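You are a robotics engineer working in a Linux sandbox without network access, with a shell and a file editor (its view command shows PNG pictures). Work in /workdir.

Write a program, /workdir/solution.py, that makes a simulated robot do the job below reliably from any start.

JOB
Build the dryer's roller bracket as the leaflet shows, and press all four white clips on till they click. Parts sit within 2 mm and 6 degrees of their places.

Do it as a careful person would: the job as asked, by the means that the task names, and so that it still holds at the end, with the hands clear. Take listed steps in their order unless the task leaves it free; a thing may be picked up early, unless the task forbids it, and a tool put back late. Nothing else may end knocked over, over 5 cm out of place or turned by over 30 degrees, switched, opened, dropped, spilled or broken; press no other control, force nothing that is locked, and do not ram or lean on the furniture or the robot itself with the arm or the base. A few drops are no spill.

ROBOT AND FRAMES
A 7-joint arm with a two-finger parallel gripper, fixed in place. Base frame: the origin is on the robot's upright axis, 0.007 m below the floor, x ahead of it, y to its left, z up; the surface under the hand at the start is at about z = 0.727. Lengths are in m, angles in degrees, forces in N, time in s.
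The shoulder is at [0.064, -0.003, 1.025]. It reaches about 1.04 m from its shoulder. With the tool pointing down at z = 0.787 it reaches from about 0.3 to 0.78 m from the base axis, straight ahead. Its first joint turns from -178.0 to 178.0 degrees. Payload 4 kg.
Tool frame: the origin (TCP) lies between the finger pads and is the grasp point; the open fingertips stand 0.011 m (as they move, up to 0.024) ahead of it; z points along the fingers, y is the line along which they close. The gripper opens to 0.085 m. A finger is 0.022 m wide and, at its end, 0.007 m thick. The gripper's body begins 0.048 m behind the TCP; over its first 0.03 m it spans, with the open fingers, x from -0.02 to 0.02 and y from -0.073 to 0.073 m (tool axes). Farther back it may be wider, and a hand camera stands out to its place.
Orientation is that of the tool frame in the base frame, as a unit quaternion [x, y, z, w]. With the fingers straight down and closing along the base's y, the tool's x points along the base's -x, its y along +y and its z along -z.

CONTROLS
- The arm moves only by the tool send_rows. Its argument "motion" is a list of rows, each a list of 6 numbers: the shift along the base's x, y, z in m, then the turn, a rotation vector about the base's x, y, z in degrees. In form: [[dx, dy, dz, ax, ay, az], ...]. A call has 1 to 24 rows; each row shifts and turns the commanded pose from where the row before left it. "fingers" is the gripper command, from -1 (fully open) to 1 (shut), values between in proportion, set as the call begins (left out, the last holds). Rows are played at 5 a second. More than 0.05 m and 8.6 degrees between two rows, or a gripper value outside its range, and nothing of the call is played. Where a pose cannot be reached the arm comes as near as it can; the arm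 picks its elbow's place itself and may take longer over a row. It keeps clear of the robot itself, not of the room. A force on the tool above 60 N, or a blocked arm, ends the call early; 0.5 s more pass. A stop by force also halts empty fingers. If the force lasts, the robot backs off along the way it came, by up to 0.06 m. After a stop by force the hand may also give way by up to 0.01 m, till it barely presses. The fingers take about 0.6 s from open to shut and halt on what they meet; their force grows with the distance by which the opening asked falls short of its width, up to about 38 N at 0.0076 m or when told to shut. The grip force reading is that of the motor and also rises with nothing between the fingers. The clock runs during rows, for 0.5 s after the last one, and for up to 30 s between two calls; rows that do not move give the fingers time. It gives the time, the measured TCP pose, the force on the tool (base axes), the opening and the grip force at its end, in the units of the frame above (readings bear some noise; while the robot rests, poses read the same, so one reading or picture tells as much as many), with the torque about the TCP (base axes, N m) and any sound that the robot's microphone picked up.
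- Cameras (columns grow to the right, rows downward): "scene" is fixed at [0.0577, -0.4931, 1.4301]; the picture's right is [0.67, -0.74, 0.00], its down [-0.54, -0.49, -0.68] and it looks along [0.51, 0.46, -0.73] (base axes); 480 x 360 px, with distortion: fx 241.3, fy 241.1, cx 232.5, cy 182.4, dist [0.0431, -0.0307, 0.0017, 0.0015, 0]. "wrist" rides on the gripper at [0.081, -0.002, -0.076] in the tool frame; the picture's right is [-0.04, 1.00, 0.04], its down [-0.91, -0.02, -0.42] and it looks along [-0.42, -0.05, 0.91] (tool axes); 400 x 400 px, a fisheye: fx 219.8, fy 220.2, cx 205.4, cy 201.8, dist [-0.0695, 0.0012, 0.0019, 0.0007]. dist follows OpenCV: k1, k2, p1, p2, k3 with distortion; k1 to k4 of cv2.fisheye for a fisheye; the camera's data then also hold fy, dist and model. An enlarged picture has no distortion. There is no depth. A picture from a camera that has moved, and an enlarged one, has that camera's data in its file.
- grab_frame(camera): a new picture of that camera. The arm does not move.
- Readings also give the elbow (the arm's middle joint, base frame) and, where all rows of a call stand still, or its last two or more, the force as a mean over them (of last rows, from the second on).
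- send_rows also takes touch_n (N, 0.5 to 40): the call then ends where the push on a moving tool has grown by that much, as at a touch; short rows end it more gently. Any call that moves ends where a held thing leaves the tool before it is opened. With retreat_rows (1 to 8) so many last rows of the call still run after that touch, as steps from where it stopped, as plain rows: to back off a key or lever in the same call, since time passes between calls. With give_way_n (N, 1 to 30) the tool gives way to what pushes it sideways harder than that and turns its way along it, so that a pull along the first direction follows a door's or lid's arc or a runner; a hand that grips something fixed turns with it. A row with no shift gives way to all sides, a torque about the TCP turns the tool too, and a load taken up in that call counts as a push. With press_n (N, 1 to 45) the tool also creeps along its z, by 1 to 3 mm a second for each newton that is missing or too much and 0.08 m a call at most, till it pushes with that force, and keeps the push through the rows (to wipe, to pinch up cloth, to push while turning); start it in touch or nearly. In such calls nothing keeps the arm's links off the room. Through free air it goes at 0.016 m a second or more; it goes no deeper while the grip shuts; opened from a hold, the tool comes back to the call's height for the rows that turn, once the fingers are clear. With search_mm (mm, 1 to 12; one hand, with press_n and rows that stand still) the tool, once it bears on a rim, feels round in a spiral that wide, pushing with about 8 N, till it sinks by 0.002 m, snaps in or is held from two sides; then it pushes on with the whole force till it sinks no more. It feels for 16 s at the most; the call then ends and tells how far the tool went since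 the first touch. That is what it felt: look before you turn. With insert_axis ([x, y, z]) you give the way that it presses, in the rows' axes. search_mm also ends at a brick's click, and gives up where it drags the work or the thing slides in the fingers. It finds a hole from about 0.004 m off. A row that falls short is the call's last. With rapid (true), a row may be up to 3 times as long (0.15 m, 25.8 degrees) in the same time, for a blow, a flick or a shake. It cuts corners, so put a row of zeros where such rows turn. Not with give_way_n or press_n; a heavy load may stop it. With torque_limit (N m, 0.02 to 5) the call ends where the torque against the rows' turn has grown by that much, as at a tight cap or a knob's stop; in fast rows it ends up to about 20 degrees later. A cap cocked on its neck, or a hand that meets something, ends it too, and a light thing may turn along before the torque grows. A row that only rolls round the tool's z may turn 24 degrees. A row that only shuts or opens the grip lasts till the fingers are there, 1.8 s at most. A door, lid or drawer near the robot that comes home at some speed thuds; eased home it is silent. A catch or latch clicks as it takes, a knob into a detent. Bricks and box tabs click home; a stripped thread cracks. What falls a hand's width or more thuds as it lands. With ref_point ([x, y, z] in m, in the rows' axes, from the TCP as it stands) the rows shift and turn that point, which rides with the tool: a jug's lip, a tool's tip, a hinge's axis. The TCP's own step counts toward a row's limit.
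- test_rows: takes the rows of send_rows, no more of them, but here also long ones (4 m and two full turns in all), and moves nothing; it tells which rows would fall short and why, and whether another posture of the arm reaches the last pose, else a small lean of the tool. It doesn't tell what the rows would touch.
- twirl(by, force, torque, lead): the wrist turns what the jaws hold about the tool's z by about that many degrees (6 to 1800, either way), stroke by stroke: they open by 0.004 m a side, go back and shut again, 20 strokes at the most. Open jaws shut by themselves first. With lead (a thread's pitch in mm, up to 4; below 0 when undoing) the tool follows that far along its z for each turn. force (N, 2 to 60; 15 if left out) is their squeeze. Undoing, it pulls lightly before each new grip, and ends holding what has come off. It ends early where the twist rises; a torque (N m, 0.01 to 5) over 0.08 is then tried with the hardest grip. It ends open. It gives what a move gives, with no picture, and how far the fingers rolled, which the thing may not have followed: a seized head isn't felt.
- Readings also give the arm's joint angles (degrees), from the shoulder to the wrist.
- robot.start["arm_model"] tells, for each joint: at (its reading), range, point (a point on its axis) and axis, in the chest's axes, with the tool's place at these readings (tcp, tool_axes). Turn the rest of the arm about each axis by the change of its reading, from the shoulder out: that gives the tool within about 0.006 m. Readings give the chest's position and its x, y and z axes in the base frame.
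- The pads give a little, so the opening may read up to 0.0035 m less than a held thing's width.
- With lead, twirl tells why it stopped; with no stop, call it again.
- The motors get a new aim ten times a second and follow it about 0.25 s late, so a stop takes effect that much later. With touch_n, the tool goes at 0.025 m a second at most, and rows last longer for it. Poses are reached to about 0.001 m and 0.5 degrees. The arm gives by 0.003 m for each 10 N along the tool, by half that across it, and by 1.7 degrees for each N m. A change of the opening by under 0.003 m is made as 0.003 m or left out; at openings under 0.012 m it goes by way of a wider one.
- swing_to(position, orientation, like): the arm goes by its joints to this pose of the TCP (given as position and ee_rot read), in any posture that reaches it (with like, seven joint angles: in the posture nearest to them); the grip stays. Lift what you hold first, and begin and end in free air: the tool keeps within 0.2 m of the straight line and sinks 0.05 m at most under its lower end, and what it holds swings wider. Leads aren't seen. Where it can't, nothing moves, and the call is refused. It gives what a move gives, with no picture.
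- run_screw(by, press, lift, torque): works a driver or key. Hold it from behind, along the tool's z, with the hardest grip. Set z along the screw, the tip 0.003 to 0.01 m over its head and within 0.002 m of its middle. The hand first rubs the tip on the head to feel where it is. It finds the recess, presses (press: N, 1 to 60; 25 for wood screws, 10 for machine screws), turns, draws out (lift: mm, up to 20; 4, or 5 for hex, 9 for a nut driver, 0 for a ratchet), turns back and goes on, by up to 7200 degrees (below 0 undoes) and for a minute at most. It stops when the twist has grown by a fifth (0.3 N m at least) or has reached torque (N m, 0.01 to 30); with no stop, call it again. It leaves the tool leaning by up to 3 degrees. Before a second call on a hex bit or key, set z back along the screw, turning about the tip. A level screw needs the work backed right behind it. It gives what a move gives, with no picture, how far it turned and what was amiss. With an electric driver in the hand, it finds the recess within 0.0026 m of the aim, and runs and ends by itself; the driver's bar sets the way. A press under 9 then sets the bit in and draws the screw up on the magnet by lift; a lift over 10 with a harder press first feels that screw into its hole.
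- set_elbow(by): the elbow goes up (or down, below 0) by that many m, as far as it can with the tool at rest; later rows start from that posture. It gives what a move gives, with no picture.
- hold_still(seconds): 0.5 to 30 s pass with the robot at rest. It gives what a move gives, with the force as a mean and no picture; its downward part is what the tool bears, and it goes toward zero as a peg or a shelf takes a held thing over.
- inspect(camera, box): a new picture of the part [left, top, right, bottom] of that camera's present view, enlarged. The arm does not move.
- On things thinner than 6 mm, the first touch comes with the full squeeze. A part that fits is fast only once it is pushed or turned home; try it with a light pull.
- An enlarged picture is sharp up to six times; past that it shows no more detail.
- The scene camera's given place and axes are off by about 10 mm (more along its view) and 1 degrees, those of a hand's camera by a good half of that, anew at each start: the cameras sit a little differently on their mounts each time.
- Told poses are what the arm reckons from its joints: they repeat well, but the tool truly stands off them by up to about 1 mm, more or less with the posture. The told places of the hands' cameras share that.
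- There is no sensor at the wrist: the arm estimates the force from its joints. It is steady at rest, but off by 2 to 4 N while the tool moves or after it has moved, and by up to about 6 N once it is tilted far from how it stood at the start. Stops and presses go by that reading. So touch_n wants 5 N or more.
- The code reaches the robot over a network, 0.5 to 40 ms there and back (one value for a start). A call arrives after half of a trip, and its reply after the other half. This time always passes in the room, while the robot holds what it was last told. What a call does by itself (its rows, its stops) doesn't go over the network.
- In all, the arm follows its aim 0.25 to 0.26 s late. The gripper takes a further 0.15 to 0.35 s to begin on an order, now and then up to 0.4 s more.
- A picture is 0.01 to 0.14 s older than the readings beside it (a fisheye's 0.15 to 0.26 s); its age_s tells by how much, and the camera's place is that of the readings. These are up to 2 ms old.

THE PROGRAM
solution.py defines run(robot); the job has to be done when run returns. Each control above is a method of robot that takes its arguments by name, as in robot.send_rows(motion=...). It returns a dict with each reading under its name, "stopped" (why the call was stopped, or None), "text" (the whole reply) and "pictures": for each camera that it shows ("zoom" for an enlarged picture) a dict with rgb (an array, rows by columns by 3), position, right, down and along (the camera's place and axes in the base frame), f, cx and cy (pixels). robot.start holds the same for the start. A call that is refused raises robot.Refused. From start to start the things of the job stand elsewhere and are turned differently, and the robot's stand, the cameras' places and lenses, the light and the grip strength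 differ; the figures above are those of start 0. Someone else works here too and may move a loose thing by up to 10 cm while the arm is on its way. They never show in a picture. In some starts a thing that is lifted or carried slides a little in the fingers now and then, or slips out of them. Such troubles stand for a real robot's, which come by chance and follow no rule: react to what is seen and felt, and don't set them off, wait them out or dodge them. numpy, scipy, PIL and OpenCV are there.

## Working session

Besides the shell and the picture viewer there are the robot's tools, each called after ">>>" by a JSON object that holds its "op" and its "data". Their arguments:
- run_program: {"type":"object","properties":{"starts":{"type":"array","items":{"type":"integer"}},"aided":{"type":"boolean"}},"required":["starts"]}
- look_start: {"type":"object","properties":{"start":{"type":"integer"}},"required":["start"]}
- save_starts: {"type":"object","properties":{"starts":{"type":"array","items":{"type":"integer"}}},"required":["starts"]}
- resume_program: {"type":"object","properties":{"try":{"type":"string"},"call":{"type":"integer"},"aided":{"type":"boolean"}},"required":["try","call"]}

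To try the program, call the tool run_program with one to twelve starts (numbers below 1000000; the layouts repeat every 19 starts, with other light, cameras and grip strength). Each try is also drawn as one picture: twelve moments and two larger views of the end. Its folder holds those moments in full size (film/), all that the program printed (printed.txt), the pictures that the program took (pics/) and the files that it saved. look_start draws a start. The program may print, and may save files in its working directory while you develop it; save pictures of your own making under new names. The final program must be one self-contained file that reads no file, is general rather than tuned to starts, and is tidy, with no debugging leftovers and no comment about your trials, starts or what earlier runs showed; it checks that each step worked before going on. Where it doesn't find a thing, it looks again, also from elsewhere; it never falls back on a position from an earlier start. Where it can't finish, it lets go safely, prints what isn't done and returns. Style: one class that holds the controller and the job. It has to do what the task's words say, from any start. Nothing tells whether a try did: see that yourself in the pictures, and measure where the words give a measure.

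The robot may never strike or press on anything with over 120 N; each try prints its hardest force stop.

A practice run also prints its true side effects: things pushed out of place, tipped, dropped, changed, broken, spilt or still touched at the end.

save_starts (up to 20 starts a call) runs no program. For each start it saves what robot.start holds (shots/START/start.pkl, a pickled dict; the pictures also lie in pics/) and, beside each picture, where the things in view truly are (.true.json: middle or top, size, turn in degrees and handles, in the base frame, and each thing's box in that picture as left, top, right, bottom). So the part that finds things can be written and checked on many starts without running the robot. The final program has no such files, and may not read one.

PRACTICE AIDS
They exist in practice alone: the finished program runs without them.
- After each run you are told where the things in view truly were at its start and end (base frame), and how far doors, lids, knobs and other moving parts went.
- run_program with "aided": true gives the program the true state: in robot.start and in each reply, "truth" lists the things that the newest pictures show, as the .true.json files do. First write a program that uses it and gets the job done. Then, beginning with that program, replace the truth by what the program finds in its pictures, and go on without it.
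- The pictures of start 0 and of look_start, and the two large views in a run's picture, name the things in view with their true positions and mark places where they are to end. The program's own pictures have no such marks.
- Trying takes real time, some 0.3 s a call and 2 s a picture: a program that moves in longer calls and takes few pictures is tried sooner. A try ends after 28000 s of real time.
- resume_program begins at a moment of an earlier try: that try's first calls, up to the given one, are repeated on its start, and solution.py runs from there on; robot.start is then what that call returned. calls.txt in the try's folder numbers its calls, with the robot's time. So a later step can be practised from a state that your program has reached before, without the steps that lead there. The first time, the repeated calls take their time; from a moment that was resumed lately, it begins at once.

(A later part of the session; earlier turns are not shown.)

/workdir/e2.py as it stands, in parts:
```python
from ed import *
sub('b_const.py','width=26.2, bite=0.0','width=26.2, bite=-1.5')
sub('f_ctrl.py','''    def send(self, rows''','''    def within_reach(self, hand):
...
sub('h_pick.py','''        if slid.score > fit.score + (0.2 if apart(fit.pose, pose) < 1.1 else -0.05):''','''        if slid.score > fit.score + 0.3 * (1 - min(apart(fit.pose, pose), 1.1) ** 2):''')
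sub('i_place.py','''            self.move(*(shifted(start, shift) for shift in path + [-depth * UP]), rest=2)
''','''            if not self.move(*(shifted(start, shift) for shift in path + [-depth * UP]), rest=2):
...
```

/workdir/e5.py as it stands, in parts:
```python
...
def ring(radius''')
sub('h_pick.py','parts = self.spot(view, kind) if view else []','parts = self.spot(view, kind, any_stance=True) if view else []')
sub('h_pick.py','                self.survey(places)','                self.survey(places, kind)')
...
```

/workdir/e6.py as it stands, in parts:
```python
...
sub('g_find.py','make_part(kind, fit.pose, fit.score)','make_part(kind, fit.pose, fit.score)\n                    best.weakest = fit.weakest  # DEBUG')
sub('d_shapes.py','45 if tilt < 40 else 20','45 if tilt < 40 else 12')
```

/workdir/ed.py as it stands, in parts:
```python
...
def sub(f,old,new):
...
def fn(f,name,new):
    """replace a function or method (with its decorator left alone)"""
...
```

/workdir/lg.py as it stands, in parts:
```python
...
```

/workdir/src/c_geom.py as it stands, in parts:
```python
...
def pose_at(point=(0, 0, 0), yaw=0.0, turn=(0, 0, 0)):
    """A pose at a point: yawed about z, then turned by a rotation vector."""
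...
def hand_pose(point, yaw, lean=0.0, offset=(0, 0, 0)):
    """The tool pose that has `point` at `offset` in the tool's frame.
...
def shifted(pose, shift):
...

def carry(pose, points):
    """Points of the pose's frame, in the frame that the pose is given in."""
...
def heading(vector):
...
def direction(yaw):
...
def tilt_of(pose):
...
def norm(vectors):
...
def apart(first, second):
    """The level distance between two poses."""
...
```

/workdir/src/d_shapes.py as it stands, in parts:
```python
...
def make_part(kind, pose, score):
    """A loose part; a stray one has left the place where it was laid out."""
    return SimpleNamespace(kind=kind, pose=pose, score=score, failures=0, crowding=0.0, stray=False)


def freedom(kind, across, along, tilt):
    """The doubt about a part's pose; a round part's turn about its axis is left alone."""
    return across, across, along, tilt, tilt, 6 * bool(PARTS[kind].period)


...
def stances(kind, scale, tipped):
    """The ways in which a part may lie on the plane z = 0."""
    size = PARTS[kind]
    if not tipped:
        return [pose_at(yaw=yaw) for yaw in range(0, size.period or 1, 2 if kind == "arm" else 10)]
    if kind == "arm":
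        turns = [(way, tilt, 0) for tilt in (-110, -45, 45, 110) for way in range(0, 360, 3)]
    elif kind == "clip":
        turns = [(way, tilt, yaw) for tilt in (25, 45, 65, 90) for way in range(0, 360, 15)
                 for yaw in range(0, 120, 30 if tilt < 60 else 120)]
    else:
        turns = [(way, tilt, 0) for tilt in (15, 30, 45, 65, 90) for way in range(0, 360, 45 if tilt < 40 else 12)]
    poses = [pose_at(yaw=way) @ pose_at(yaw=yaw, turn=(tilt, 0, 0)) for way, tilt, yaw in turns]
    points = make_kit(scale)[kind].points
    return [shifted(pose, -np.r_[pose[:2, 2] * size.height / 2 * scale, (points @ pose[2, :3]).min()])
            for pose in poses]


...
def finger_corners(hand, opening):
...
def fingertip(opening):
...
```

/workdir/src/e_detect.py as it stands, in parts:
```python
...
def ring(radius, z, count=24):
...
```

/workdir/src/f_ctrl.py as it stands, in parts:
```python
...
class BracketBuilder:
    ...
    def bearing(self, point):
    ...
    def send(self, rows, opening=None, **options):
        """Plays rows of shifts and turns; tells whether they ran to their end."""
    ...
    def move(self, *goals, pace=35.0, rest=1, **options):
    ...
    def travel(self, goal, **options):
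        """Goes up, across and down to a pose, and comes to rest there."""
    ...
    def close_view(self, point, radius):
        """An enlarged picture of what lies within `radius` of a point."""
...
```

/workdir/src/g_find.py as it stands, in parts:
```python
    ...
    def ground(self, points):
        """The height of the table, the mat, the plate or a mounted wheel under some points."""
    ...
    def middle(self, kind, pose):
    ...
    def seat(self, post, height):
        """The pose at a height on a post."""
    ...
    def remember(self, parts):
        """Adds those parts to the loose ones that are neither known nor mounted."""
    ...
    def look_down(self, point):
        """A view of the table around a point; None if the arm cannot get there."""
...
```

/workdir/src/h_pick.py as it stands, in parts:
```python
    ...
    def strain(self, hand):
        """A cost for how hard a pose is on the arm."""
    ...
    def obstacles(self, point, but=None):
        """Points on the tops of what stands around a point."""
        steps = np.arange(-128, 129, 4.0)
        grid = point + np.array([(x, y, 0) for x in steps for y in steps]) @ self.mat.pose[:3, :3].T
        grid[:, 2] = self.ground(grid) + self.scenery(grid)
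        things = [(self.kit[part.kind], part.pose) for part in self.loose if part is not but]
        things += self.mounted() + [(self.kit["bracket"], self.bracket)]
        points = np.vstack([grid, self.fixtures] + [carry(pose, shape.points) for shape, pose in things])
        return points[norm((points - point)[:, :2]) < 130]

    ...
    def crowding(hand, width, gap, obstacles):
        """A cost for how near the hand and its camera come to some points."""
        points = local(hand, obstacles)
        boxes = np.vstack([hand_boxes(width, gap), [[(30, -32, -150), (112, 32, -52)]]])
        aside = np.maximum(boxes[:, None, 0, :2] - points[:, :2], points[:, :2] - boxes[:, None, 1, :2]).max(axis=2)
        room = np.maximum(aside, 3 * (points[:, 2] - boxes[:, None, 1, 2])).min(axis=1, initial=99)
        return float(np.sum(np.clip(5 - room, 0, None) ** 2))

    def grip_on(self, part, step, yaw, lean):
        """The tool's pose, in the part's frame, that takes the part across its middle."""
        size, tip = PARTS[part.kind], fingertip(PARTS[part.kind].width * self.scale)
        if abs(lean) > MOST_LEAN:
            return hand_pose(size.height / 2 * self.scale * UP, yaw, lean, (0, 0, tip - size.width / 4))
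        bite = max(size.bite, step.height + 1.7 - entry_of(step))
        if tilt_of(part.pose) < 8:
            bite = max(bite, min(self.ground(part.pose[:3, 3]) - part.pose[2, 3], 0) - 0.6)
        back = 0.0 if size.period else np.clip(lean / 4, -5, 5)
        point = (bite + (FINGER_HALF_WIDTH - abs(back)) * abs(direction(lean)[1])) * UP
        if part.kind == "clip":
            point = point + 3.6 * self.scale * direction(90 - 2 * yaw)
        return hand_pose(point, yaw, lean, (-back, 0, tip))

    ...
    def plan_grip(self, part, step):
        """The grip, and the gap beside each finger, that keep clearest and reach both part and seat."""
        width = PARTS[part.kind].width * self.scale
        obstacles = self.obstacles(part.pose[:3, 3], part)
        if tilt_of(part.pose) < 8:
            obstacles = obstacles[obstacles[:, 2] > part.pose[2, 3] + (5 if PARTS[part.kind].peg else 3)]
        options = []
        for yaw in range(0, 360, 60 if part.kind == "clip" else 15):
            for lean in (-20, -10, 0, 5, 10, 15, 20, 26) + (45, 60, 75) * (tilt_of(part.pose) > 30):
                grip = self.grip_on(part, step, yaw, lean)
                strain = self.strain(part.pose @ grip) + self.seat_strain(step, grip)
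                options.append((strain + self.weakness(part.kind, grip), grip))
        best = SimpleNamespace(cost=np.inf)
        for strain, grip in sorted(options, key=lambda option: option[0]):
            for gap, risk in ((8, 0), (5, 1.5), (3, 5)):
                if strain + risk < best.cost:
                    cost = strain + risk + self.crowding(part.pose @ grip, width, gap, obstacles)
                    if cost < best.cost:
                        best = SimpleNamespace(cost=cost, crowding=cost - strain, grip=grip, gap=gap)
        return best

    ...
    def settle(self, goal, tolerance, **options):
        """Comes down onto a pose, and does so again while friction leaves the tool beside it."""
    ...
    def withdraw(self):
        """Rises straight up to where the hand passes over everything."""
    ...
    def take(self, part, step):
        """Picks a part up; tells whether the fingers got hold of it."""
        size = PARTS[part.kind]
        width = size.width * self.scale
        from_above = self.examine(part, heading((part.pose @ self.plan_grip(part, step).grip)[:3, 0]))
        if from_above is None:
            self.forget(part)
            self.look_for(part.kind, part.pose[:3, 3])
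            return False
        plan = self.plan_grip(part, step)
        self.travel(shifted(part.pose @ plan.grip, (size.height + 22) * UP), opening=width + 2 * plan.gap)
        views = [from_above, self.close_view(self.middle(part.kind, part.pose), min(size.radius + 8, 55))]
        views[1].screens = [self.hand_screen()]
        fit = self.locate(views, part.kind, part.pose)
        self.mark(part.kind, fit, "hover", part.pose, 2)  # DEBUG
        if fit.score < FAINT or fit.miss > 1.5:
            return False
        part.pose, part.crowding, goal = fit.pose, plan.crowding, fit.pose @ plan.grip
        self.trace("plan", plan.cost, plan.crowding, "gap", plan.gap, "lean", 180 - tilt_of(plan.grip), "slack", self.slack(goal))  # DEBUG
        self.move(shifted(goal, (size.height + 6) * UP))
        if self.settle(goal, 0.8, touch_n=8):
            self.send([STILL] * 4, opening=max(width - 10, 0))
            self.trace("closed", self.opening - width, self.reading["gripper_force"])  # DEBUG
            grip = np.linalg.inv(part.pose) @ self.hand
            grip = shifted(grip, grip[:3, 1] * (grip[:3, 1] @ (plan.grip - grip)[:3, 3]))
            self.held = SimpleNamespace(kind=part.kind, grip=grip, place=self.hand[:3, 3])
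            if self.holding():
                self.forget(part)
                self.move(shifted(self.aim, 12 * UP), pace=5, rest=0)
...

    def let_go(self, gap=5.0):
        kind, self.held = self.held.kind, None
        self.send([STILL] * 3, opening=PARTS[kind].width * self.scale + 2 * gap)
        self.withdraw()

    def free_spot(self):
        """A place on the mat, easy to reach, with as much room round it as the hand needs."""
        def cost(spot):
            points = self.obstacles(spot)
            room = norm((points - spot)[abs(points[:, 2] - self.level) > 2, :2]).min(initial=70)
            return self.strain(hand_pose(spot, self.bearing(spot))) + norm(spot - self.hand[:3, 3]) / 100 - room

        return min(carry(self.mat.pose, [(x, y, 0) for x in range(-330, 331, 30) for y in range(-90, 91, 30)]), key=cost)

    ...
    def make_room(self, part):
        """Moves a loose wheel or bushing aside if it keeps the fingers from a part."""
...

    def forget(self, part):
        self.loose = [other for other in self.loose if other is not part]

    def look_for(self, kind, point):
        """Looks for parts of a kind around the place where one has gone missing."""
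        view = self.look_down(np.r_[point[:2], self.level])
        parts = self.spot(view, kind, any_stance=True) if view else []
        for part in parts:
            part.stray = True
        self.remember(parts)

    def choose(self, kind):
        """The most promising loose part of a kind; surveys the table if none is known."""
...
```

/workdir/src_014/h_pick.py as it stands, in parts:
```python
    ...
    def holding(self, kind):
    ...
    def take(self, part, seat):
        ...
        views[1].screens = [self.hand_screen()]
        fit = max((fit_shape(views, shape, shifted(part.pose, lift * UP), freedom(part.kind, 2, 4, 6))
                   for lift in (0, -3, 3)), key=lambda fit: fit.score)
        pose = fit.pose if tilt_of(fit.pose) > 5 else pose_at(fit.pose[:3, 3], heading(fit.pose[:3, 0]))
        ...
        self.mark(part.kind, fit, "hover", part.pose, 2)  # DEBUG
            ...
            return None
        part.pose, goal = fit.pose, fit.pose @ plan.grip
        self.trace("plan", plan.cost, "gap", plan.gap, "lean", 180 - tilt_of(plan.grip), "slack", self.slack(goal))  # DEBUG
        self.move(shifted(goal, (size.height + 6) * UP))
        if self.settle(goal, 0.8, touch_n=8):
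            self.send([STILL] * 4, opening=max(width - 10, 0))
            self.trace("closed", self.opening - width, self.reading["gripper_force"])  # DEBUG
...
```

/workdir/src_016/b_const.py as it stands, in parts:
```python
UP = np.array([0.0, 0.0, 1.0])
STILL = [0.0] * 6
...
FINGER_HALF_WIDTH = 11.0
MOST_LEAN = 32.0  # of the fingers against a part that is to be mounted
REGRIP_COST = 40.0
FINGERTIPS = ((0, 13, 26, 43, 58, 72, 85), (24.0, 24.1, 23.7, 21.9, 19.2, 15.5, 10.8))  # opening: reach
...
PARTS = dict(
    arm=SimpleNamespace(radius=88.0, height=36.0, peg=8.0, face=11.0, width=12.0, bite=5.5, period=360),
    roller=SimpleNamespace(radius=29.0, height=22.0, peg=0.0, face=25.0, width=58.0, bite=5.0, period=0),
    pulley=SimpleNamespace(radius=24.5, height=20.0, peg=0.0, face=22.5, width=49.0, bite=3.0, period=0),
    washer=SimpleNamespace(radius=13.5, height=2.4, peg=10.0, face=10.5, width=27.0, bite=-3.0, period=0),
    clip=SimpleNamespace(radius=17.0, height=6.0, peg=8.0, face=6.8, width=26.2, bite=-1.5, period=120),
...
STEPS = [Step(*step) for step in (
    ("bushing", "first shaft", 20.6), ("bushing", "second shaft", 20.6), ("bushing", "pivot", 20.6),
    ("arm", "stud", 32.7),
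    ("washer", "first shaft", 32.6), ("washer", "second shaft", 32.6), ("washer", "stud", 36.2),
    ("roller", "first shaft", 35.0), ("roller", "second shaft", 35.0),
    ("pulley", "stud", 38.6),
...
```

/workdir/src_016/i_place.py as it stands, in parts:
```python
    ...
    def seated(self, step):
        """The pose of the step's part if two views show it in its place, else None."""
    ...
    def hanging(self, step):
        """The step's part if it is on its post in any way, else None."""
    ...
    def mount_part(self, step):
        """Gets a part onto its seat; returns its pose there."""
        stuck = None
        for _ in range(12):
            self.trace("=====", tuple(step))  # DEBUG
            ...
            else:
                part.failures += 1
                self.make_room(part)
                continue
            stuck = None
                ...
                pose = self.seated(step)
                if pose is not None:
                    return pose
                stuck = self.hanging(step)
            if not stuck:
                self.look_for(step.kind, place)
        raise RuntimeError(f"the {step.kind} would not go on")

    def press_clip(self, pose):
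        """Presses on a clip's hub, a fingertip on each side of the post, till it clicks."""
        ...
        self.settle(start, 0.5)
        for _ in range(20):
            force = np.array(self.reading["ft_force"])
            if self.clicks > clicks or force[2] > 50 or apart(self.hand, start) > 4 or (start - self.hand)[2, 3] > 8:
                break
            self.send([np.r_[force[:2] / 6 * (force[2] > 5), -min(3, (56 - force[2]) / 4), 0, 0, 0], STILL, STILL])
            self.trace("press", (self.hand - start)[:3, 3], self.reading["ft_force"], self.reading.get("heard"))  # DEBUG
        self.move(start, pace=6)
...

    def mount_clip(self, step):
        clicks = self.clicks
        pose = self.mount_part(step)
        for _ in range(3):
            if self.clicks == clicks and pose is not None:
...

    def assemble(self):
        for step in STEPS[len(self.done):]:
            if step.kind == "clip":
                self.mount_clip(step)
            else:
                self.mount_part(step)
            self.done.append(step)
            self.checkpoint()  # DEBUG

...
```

View /workdir/v/m.png

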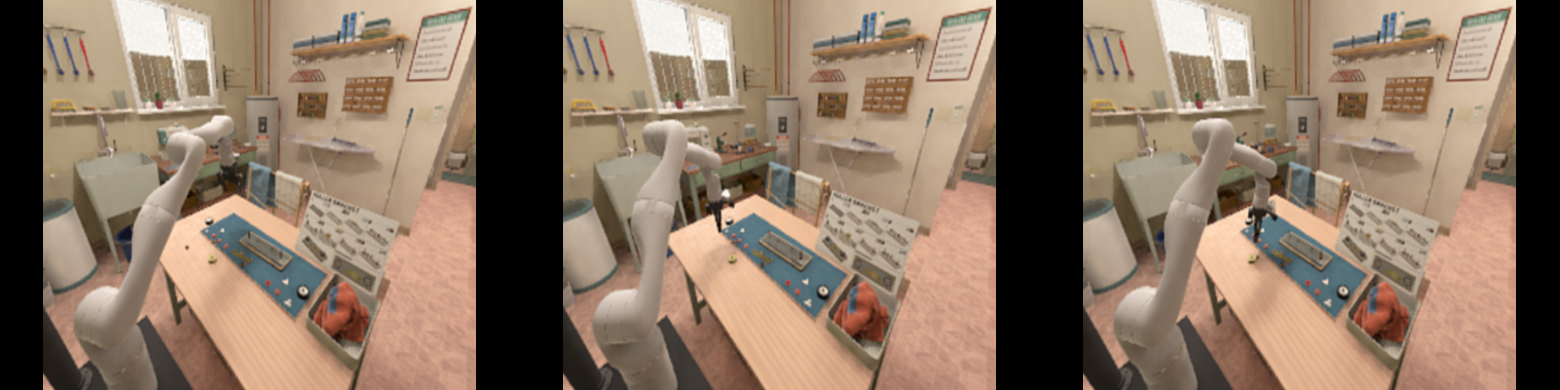

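```bash
cd /workdir && python3 lg.py 016_start12 518 535 m | cut -c1-150 | grep -v "travel\|withdraw"; cat > e7.py <<'EOF'
from ed import *
sub('d_shapes.py','''for way in range(0, 360, 15)
                 for yaw''','''for way in range(0, 360, 30 if tilt < 60 else 15)
                 for yaw''')
sub('d_shapes.py','stray=False)','stray=False,\n                           upside_down=False)')
sub('h_pick.py','steps = np.arange(-128, 129, 4.0)','steps = np.arange(-180, 181, 4.0)')
sub('h_pick.py','''        grid = point + np.array([(x, y, 0) for x in steps for y in steps]) @ self.mat.pose[:3, :3].T''','''        grid = point + np.dstack(np.meshgrid(steps, steps)).reshape(-1, 2) @ self.mat.pose[:3, :2].T''')
sub('h_pick.py','[:, :2]) < 130]','[:, :2]) < 180]')
sub('h_pick.py','[[(30, -32, -150), (112, 32, -52)]]','[CAMERA_BOX]')
sub('b_const.py','MOST_LEAN =','CAMERA_BOX = ((30, -32, -150), (104, 32, -62))\nMOST_LEAN =')
sub('h_pick.py','''        if abs(lean) > MOST_LEAN:
            return hand''','''        if lean > MOST_LEAN and not part.upside_down:
            return hand''')
sub('h_pick.py','''            point = point + 3.6 * self.scale * direction(90 - 2 * yaw)
''','''            point += 3.6 * self.scale * direction(90 - 2 * yaw) + part.upside_down * (10 * direction(yaw) + UP)
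''')
sub('h_pick.py','''            for lean in (-20, -10, 0, 5, 10, 15, 20, 26) + (45, 60, 75) * (tilt_of(part.pose) > 30):
''','''            for lean in (72,) if part.upside_down else leans:
''')
sub('h_pick.py','''        options = []
''','''        options, leans = [], (-20, -10, 0, 5, 10, 15, 20, 26) + (45, 60, 75) * (tilt_of(part.pose) > 30)
''')
s=open('src/h_pick.py').read(); a=s.index('        if self.settle(goal, 0.8, touch_n=8):'); b=s.index('    def let_go(')
s=s[:a]+'''        if not self.settle(goal, 0.8, touch_n=8):
            self.withdraw()
            return False
        return self.close_on(part, plan)

    def close_on(self, part, plan):
        """Shuts the fingers on a part and lifts it; lets go of anything else."""
        size = PARTS[part.kind]
        self.send([STILL] * 4, opening=max(size.width * self.scale - 10, 0))
        grip, start = np.linalg.inv(part.pose) @ self.hand, self.aim
        grip = shifted(grip, grip[:3, 1] * (grip[:3, 1] @ (plan.grip - grip)[:3, 3]))
        self.trace("closed", self.opening - size.width * self.scale, self.reading["gripper_force"], (grip - plan.grip)[:3, 3], self.reading["ft_force"])  # DEBUG
        if part.upside_down:
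            grip = pose_at(size.height * self.scale * UP, turn=(0, 180, 0)) @ grip
        self.held = SimpleNamespace(kind=part.kind, grip=grip, place=self.hand[:3, 3])
        if self.holding():
            self.move(shifted(start, 12 * UP), pace=5, rest=0)
            if (self.aim - self.hand)[2, 3] < 6:
                self.forget(part)
                self.withdraw()
                return True
            self.move(start)
        self.let_go(plan.gap)
        return False

'''+s[b:]
a=s.index('    def free_spot('); b=s.index('    def forget(')
s=s[:a]+'''    def room_at(self, spot, but=None):
        """How far the ground round a spot is level and bare."""
        points = self.obstacles(spot, but)
        return norm((points - spot)[abs(points[:, 2] - self.ground(spot)) > 2, :2]).min(initial=60)

    def set_down(self):
        """Lowers the held part onto a free spot of the mat, as level as the hand can hold it."""
        kind, in_hand, options = self.held.kind, np.linalg.inv(self.held.grip), []
        hand = min((hand_pose((0, 0, 0), 0, lean, self.middle(kind, in_hand)) for lean in range(-45, 51, 5)),
                   key=lambda hand: tilt_of(hand @ in_hand))
        points = np.vstack([carry(hand @ in_hand, np.vstack([self.kit[kind].points, (0, 0, 0)])),
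                            finger_corners(hand, self.opening)])
        hand = shifted(hand, (1 - points[:, 2].min()) * UP)
        for spot in carry(self.mat.pose, [(x, y, 0) for x in range(-330, 331, 30) for y in range(-105, 106, 30)]):
            obstacles, room = self.obstacles(spot), self.room_at(spot)
            obstacles = obstacles[obstacles[:, 2] > self.level + 2]
            for turn in range(-90, 91, 30):
                goal = pose_at(spot, self.bearing(spot) + turn) @ hand
                options.append((self.strain(goal) + self.crowding(goal, self.opening, 5, obstacles)
                                + apart(goal, self.hand) / 100 - room, goal))
        goal = min(options, key=lambda option: option[0])[1]
        self.trace("SETDOWN", goal[:3, 3], tilt_of(hand @ in_hand), min(o[0] for o in options))  # DEBUG
        self.travel(shifted(goal, 25 * UP))
        self.move(goal, pace=6, touch_n=8)

    def drag(self, part):
        """Slides a part, with the fingertips on top of it, to where it has room; one on its edge falls over."""
        points = carry(part.pose, self.kit[part.kind].points)
        top, ways, lead = np.r_[points[:, :2].mean(axis=0), points[:, 2].max()], ring(1, 0), 0
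        if on_edge(part):
            ways, lead = np.outer((1, -1), direction(heading(part.pose[:3, 2]))), 16
        way = max(ways, key=lambda way: sum(self.room_at(top + length * way, part) for length in (12, 25)))
        start = min((hand_pose(top - lead * way - (3.5 + lead / 4) * UP, heading(way) + turn, lean, (0, 0, fingertip(0)))
                     for turn in (-90, 0, 90, 180) for lean in (0, 10, 20)), key=self.strain)
        self.trace("DRAG", part.kind, top, way)  # DEBUG
        self.travel(shifted(start, 15 * UP), opening=0)
        self.move(start, pace=6, touch_n=8)
        self.move(shifted(self.aim, 25 * way), pace=5, touch_n=12)
        self.withdraw()
        self.forget(part)
        self.look_for(part.kind, top)

'''+s[b:]
open('src/h_pick.py','w').write(s)
sub('h_pick.py','''        part.pose, part.crowding, goal = fit.pose, plan.crowding, fit.pose @ plan.grip
''','''        part.pose, goal = fit.pose, fit.pose @ plan.grip
        if on_edge(part) or (plan.crowding > 60 / (1 + 5 * part.failures) and self.lies_free(part)):
            self.drag(part)
            return False
''')
sub('h_pick.py','''    def drag(self''','''    def lies_free(self, part):
        """Whether a part rests on the ground rather than on a peg or a post."""
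        known = any(other is part for other in self.loose)
        return known and (not PARTS[part.kind].peg or part.pose[2, 3] < self.ground(part.pose[:3, 3]) + 4)

    def drag(self''')
sub('d_shapes.py',' crowding=0.0,','')
sub('d_shapes.py','stray=False,\n                           upside_down','stray=False, upside_down')
sub('d_shapes.py','''def freedom(''','''def on_edge(part):
    return part.kind in ("clip", "washer") and tilt_of(part.pose) > 55


def freedom(''')
fn('h_pick.py','look_for','''    def look_for(self, kind, point):
        """Looks for a part of a kind around the place where it has gone missing."""
        view, known = self.look_down(np.r_[point[:2], self.level]), len(self.loose)
        self.remember(self.spot(view, kind, any_stance=True) if view else [])
        del self.loose[known + 1:]
        for part in self.loose[known:]:
            part.stray = True
        self.mark(kind, self.loose[known] if self.loose[known:] else None, "found")  # DEBUG
''')
sub('i_place.py','''                self.make_room(part)
''','')
sub('i_place.py','''        """Gets a part onto its seat; returns its pose there."""
        stuck = None
''','''        """Gets a part onto its seat, and fetches it back from wherever else it ends up."""
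        stuck, clicks = None, self.clicks
''')
sub('i_place.py','''                if pose is not None:
                    return pose
                stuck = self.hanging(step)
            if not stuck:
                self.look_for(step.kind, place)
''','''                if pose is not None and (step.kind != "clip" or self.snap_clip(step, pose, clicks)):
                    return
                stuck = self.hanging(step)
            if stuck:
                stuck.upside_down = pose is not None  # a clip clicks only with its right face up
            else:
                self.look_for(step.kind, place)
''')
fn('i_place.py','mount_clip','''    def snap_clip(self, step, pose, clicks):
        """Presses a seated clip home; tells whether the count of clicks has grown."""
        for _ in range(2):
            if self.clicks == clicks and pose is not None:
                self.press_clip(pose)
                pose = self.seated(step)
        if self.clicks > clicks and pose is None:
            print(f"The clip on the {step.post} has clicked, but was not seen square on its seat.")
        return self.clicks > clicks
''')
sub('i_place.py','''            if step.kind == "clip":
                self.mount_clip(step)
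            else:
                self.mount_part(step)
''','''            self.mount_part(step)
''')
sub('i_place.py','''        for _ in range(20):
            force = np.array(self.reading["ft_force"])
            if self.clicks > clicks or force[2] > 50 or apart(self.hand, start) > 4 or (start - self.hand)[2, 3] > 8:
                break
            self.send([np.r_[force[:2] / 6 * (force[2] > 5), -min(3, (56 - force[2]) / 4), 0, 0, 0], STILL, STILL])
''','''        for _ in range(16):
            force = np.array(self.reading["ft_force"])
            astray = self.reading["stopped"] or apart(self.hand, start) > 4 or (start - self.hand)[2, 3] > 8
            if self.clicks > clicks or force[2] > CLIP_FORCE or astray:
                break
            self.send([np.r_[force[:2] / 6 * (force[2] > 5), -3, 0, 0, 0], STILL, STILL])
''')
sub('b_const.py','REGRIP_COST =','CLIP_FORCE = 42.0  # N; pressing ends once the push has passed this\nREGRIP_COST =')
EOF
python3 e7.py; cat > j.py <<'EOF'
def job(b):
    b.done = STEPS[:14]; step = STEPS[14]; b.loose = []
    part = b.hanging(step); part.upside_down = True
    print(b.take(part, step)); b.robot.inspect(camera='scene', box=[150, 130, 330, 265]); b.set_down(); b.robot.inspect(camera='scene', box=[150, 130, 390, 310])
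    p = b.held.place; b.close_view(p, 50); b.let_go(); b.look_for('clip', p)
    b.mount_part(step); b.done.append(step)
    b.look_for('clip', np.array([600., -120, 0])); b.assemble()
EOF
python3 res.py 016_start12 799 j.py
```

```text
518p139 hover washer 0.93 [0. -0.06 -0.59] miss 0.12
518p139 plan 2.57 2.29 gap 5 lean 0.0 slack 162.67
   519 take<mount_part<assemble 2 [0.18 -0.08 -16.48] [625.4 78.7 768.2] F [-1.4, 1.7, -1.4] op 36.7 0.1 [-2 54 -18 78 19 51 24]
   520 settle<take<mount_part 3 [0. 0. -8.4] {'touch_n': 8} [625.4 78.6 760.5] F [-2.4, 3.2, 2.0] op 36.7 0.2 [-2 55 -18 78 19 50 24]
   521 settle<take<mount_part 4 [-0.01 0.06 -0.27] [625.1 78.5 760.5] F [-3.4, 2.9, 4.0] op 36.7 0.0 [-2 55 -18 78 19 50 24]
   522 settle<take<mount_part 4 [0.08 0.09 -0.27] [625.4 79. 760.5] F [-2.8, 2.8, 3.7] op 36.7 0.3 [-2 55 -18 78 19 50 24]
   523 settle<take<mount_part 4 [-0.01 -0.06 -0.27] [625.3 78.9 760.5] F [-3.4, 2.6, 3.9] op 36.7 0.1 [-2 55 -18 78 19 50 24]
   524 take<mount_part<assemble<bui 4 [0. 0. 0.] {'fingers': 0.6198538526135091} [625.3 79.2 761.7] F [-2.6, 2.3, 6.3] op 25.5 37.9 [-2 54 -18 78 19 5
524p139 closed -0.66 37.9
   525 take<mount_part<assemble 3 [0. 0. 12.] [625.3 78.5 769.9] F [-0.4, 1.0, -0.9] op 12.1 0.1 ['stopped in row 3: the held thing left the tool; the
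   527 let_go<mount_part<assemble<b 3 [0. 0. 0.] {'fingers': 0.14926561731939147} [625.1 78.1 849.5] F [0.3, 1.6, -2.3] op 36.1 0.1 [-3 47 -20 75 16 6
529p140 ===== ('washer', 'second shaft', 57.0)
531p141 examine washer 0.99 [629.78 75.32 737.4 ] tilt 0.01
533p142 hover washer 0.94 [0. -0. 0.] miss 0.00
533p142 plan 0.1 0.0 gap 8 lean 0.0 slack 158.72
   534 take<mount_part<assemble 2 [0.03 0. -16.03] [629.2 75.1 769. ] F [-1.5, 1.8, -0.1] op 42.0 0.0 [0 54 -13 77 14 51 13]
   535 settle<take<mount_part 3 [0. 0. -8.4] {'touch_n': 8} [629.2 75.4 760. ] F [-1.9, 0.3, 0.3] op 42.0 0.0 [0 54 -13 78 14 50 13]
1509 lines
checkpoints [46, 86, 126, 166, 215, 255, 298, 338, 378, 418, 458, 499, 554, 610, 666, 799] using 799
```

>>> {"op": "resume_program", "data": {"try": "016_start12", "call": 799, "aided": true}}

```text
start 12: the program ran to its end; ended at 1240 s after 10 calls; force stops 0; side effects: dr clip1 was dropped, not set down; picture: runs/020_start12/film.png
truly, at the start (base frame, m): dryer roller bracket middle [0.741, -0.016, 0.771], turned -99.0 degrees; bronze bushing middle [0.651, 0.237, 0.743], turned -131.0 degrees; red fiber washer middle [0.599, 0.23, 0.748], turned -98.0 degrees; black drum roller middle [0.592, 0.421, 0.746], turned 2.0 degrees; red fiber washer middle [0.604, 0.291, 0.748], turned 85.0 degrees; bronze bushing middle [0.654, 0.015, 0.743], turned 72.0 degrees; red fiber washer middle [0.552, -0.175, 0.748], turned -92.0 degrees; black drum roller middle [0.596, -0.314, 0.747], turned 28.0 degrees; red fiber washer middle [0.544, -0.236, 0.748], turned -102.0 degrees; bronze bushing middle [0.543, 0.176, 0.731], turned 17.0 degrees; idler arm middle [0.581, 0.026, 0.762], turned 91.0 degrees; red fiber washer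 middle [0.592, 0.162, 0.748], turned 91.0 degrees; yellow idler pulley middle [0.517, 0.039, 0.735], turned 154.0 degrees; white retaining clip middle [0.671, 0.28, 0.747], turned -122.0 degrees; white retaining clip middle [0.61, -0.242, 0.747], turned -95.0 degrees; white retaining clip middle [0.609, 0.359, 0.747], turned -67.0 degrees
truly, at the end (base frame, m): dryer roller bracket middle [0.743, -0.016, 0.771], turned -99.0 degrees; red fiber washer middle [0.723, -0.133, 0.794], turned -162.0 degrees; black drum roller middle [0.724, -0.133, 0.782], turned -53.0 degrees; bronze bushing middle [0.739, 0.036, 0.763], turned 106.0 degrees; red fiber washer middle [0.762, 0.101, 0.794], turned -85.0 degrees; black drum roller middle [0.762, 0.1, 0.782], turned 42.0 degrees; idler arm middle [0.73, -0.017, 0.786], turned -99.0 degrees; yellow idler pulley middle [0.728, -0.033, 0.785], turned 173.0 degrees; white retaining clip middle [0.766, 0.1, 0.799], turned -99.0 degrees; white retaining clip middle [0.738, 0.033, 0.776], turned -39.0 degrees; white retaining clip middle [0.722, -0.129, 0.799], turned 18.0 degrees; dryer parts board middle [0.686, 0.014, 0.739], turned -97.0 degrees; white guest towel middle [1.121, 0.054, 0.87], its own corners [[1.124, 0.169, 0.756], [1.095, -0.047, 0.75], [1.118, -0.061, 0.784], [1.147, 0.154, 0.779]], 11% lying open; leaflet middle [0.916, -0.33, 0.858], turned -97.0 degrees
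False
14 AttributeError("'NoneType' object has no attribute 'kind'")
```

```bash
cd /workdir && ls && wc -l src/*.py && cat j.py && python3 lg.py 020_start12 0 12 m
```

```text
M0.npy
aim0.py
aim1.py
body.py
build.py
cal0.py
cal1.py
col0.py
dbg.py
det0.py
det1.py
det2.py
dev.py
dim0.py
dim1.py
dim2.py
e1.py
e2.py
e3.py
e4.py
e5.py
e6.py
e7.py
ed.py
ex_base.py
j.py
lg.py
lst.py
m0.npy
mont.py
pics
pv.py
res.py
runs
shots
show.py
solution.py
src
src_014
src_016
start0
summ.py
t1.py
t2.py
t_clip.py
t_col.py
t_tip.py
v
x_collect.py
x_drop.py
x_res.py
   18 src/a_head.py
   63 src/b_const.py
  355 src/c_geom.py
  127 src/d_shapes.py
   89 src/e_detect.py
  213 src/f_ctrl.py
  178 src/g_find.py
  251 src/h_pick.py
  159 src/i_place.py
 1453 total
def job(b):
    b.done = STEPS[:14]; step = STEPS[14]; b.loose = []
    part = b.hanging(step); part.upside_down = True
    print(b.take(part, step)); b.robot.inspect(camera='scene', box=[150, 130, 330, 265]); b.set_down(); b.robot.inspect(camera='scene', box=[150, 130, 390, 310])
    p = b.held.place; b.close_view(p, 50); b.let_go(); b.look_for('clip', p)
    b.mount_part(step); b.done.append(step)
    b.look_for('clip', np.array([600., -120, 0])); b.assemble()
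   1 travel<examine<hanging 7 [-32.28 -56.76 0.27] [657.6 33.7 848.6] F [-1.2, 3.4, 0.5] op 20.5 0.0 ['stops so far: 3']
2p0 examine clip 0.83 [739.5 35.51 772.66] tilt 0.23
2p0 HUNG clip 0.83 [1.77 0.11 -0.81] [-0.3 0.1 119.8]
   3 travel<examine<take 8 [6.34 -25.14 0.15] [664.1 8. 848.6] F [-2.0, 2.4, 1.5] op 20.5 0.2 ['stops so far: 3']
4p1 examine clip 0.8 [739.64 35.35 772.79] tilt 0.73
   5 travel<take<job 15 [62.71 26.11 -31.01] {'fingers': 0.2616185314903202} [726.5 34.6 817.5] F [-3.5, 3.5, 0.5] op 31.2 0.1 ['stops so far: 3']
6p2 hover clip 0.76 [-0.04 0.08 2.09] miss 0.06
6p2 plan 241.41 164.88 gap 3 lean 72.0 slack 314.9
   7 take<job<_build 2 [0.12 -0.16 -13.64] [727.5 34. 803.7] F [-2.2, 3.8, 1.3] op 31.2 0.0 ['stops so far: 3']
   8 settle<take<job 4 [0. 0. -12.] {'touch_n': 8} [727.4 34.6 799.5] F [-4.0, 2.9, -0.1] op 31.2 0.1 ['stops so far: 3', "stopped in row 3: the force on the tool changed by as much as was a
   9 withdraw<take<job 4 [0. 0. 43.44] [727.6 34.4 842.8] F [-3.9, 2.0, -0.1] op 31.2 0.1 ['stops so far: 3']
```

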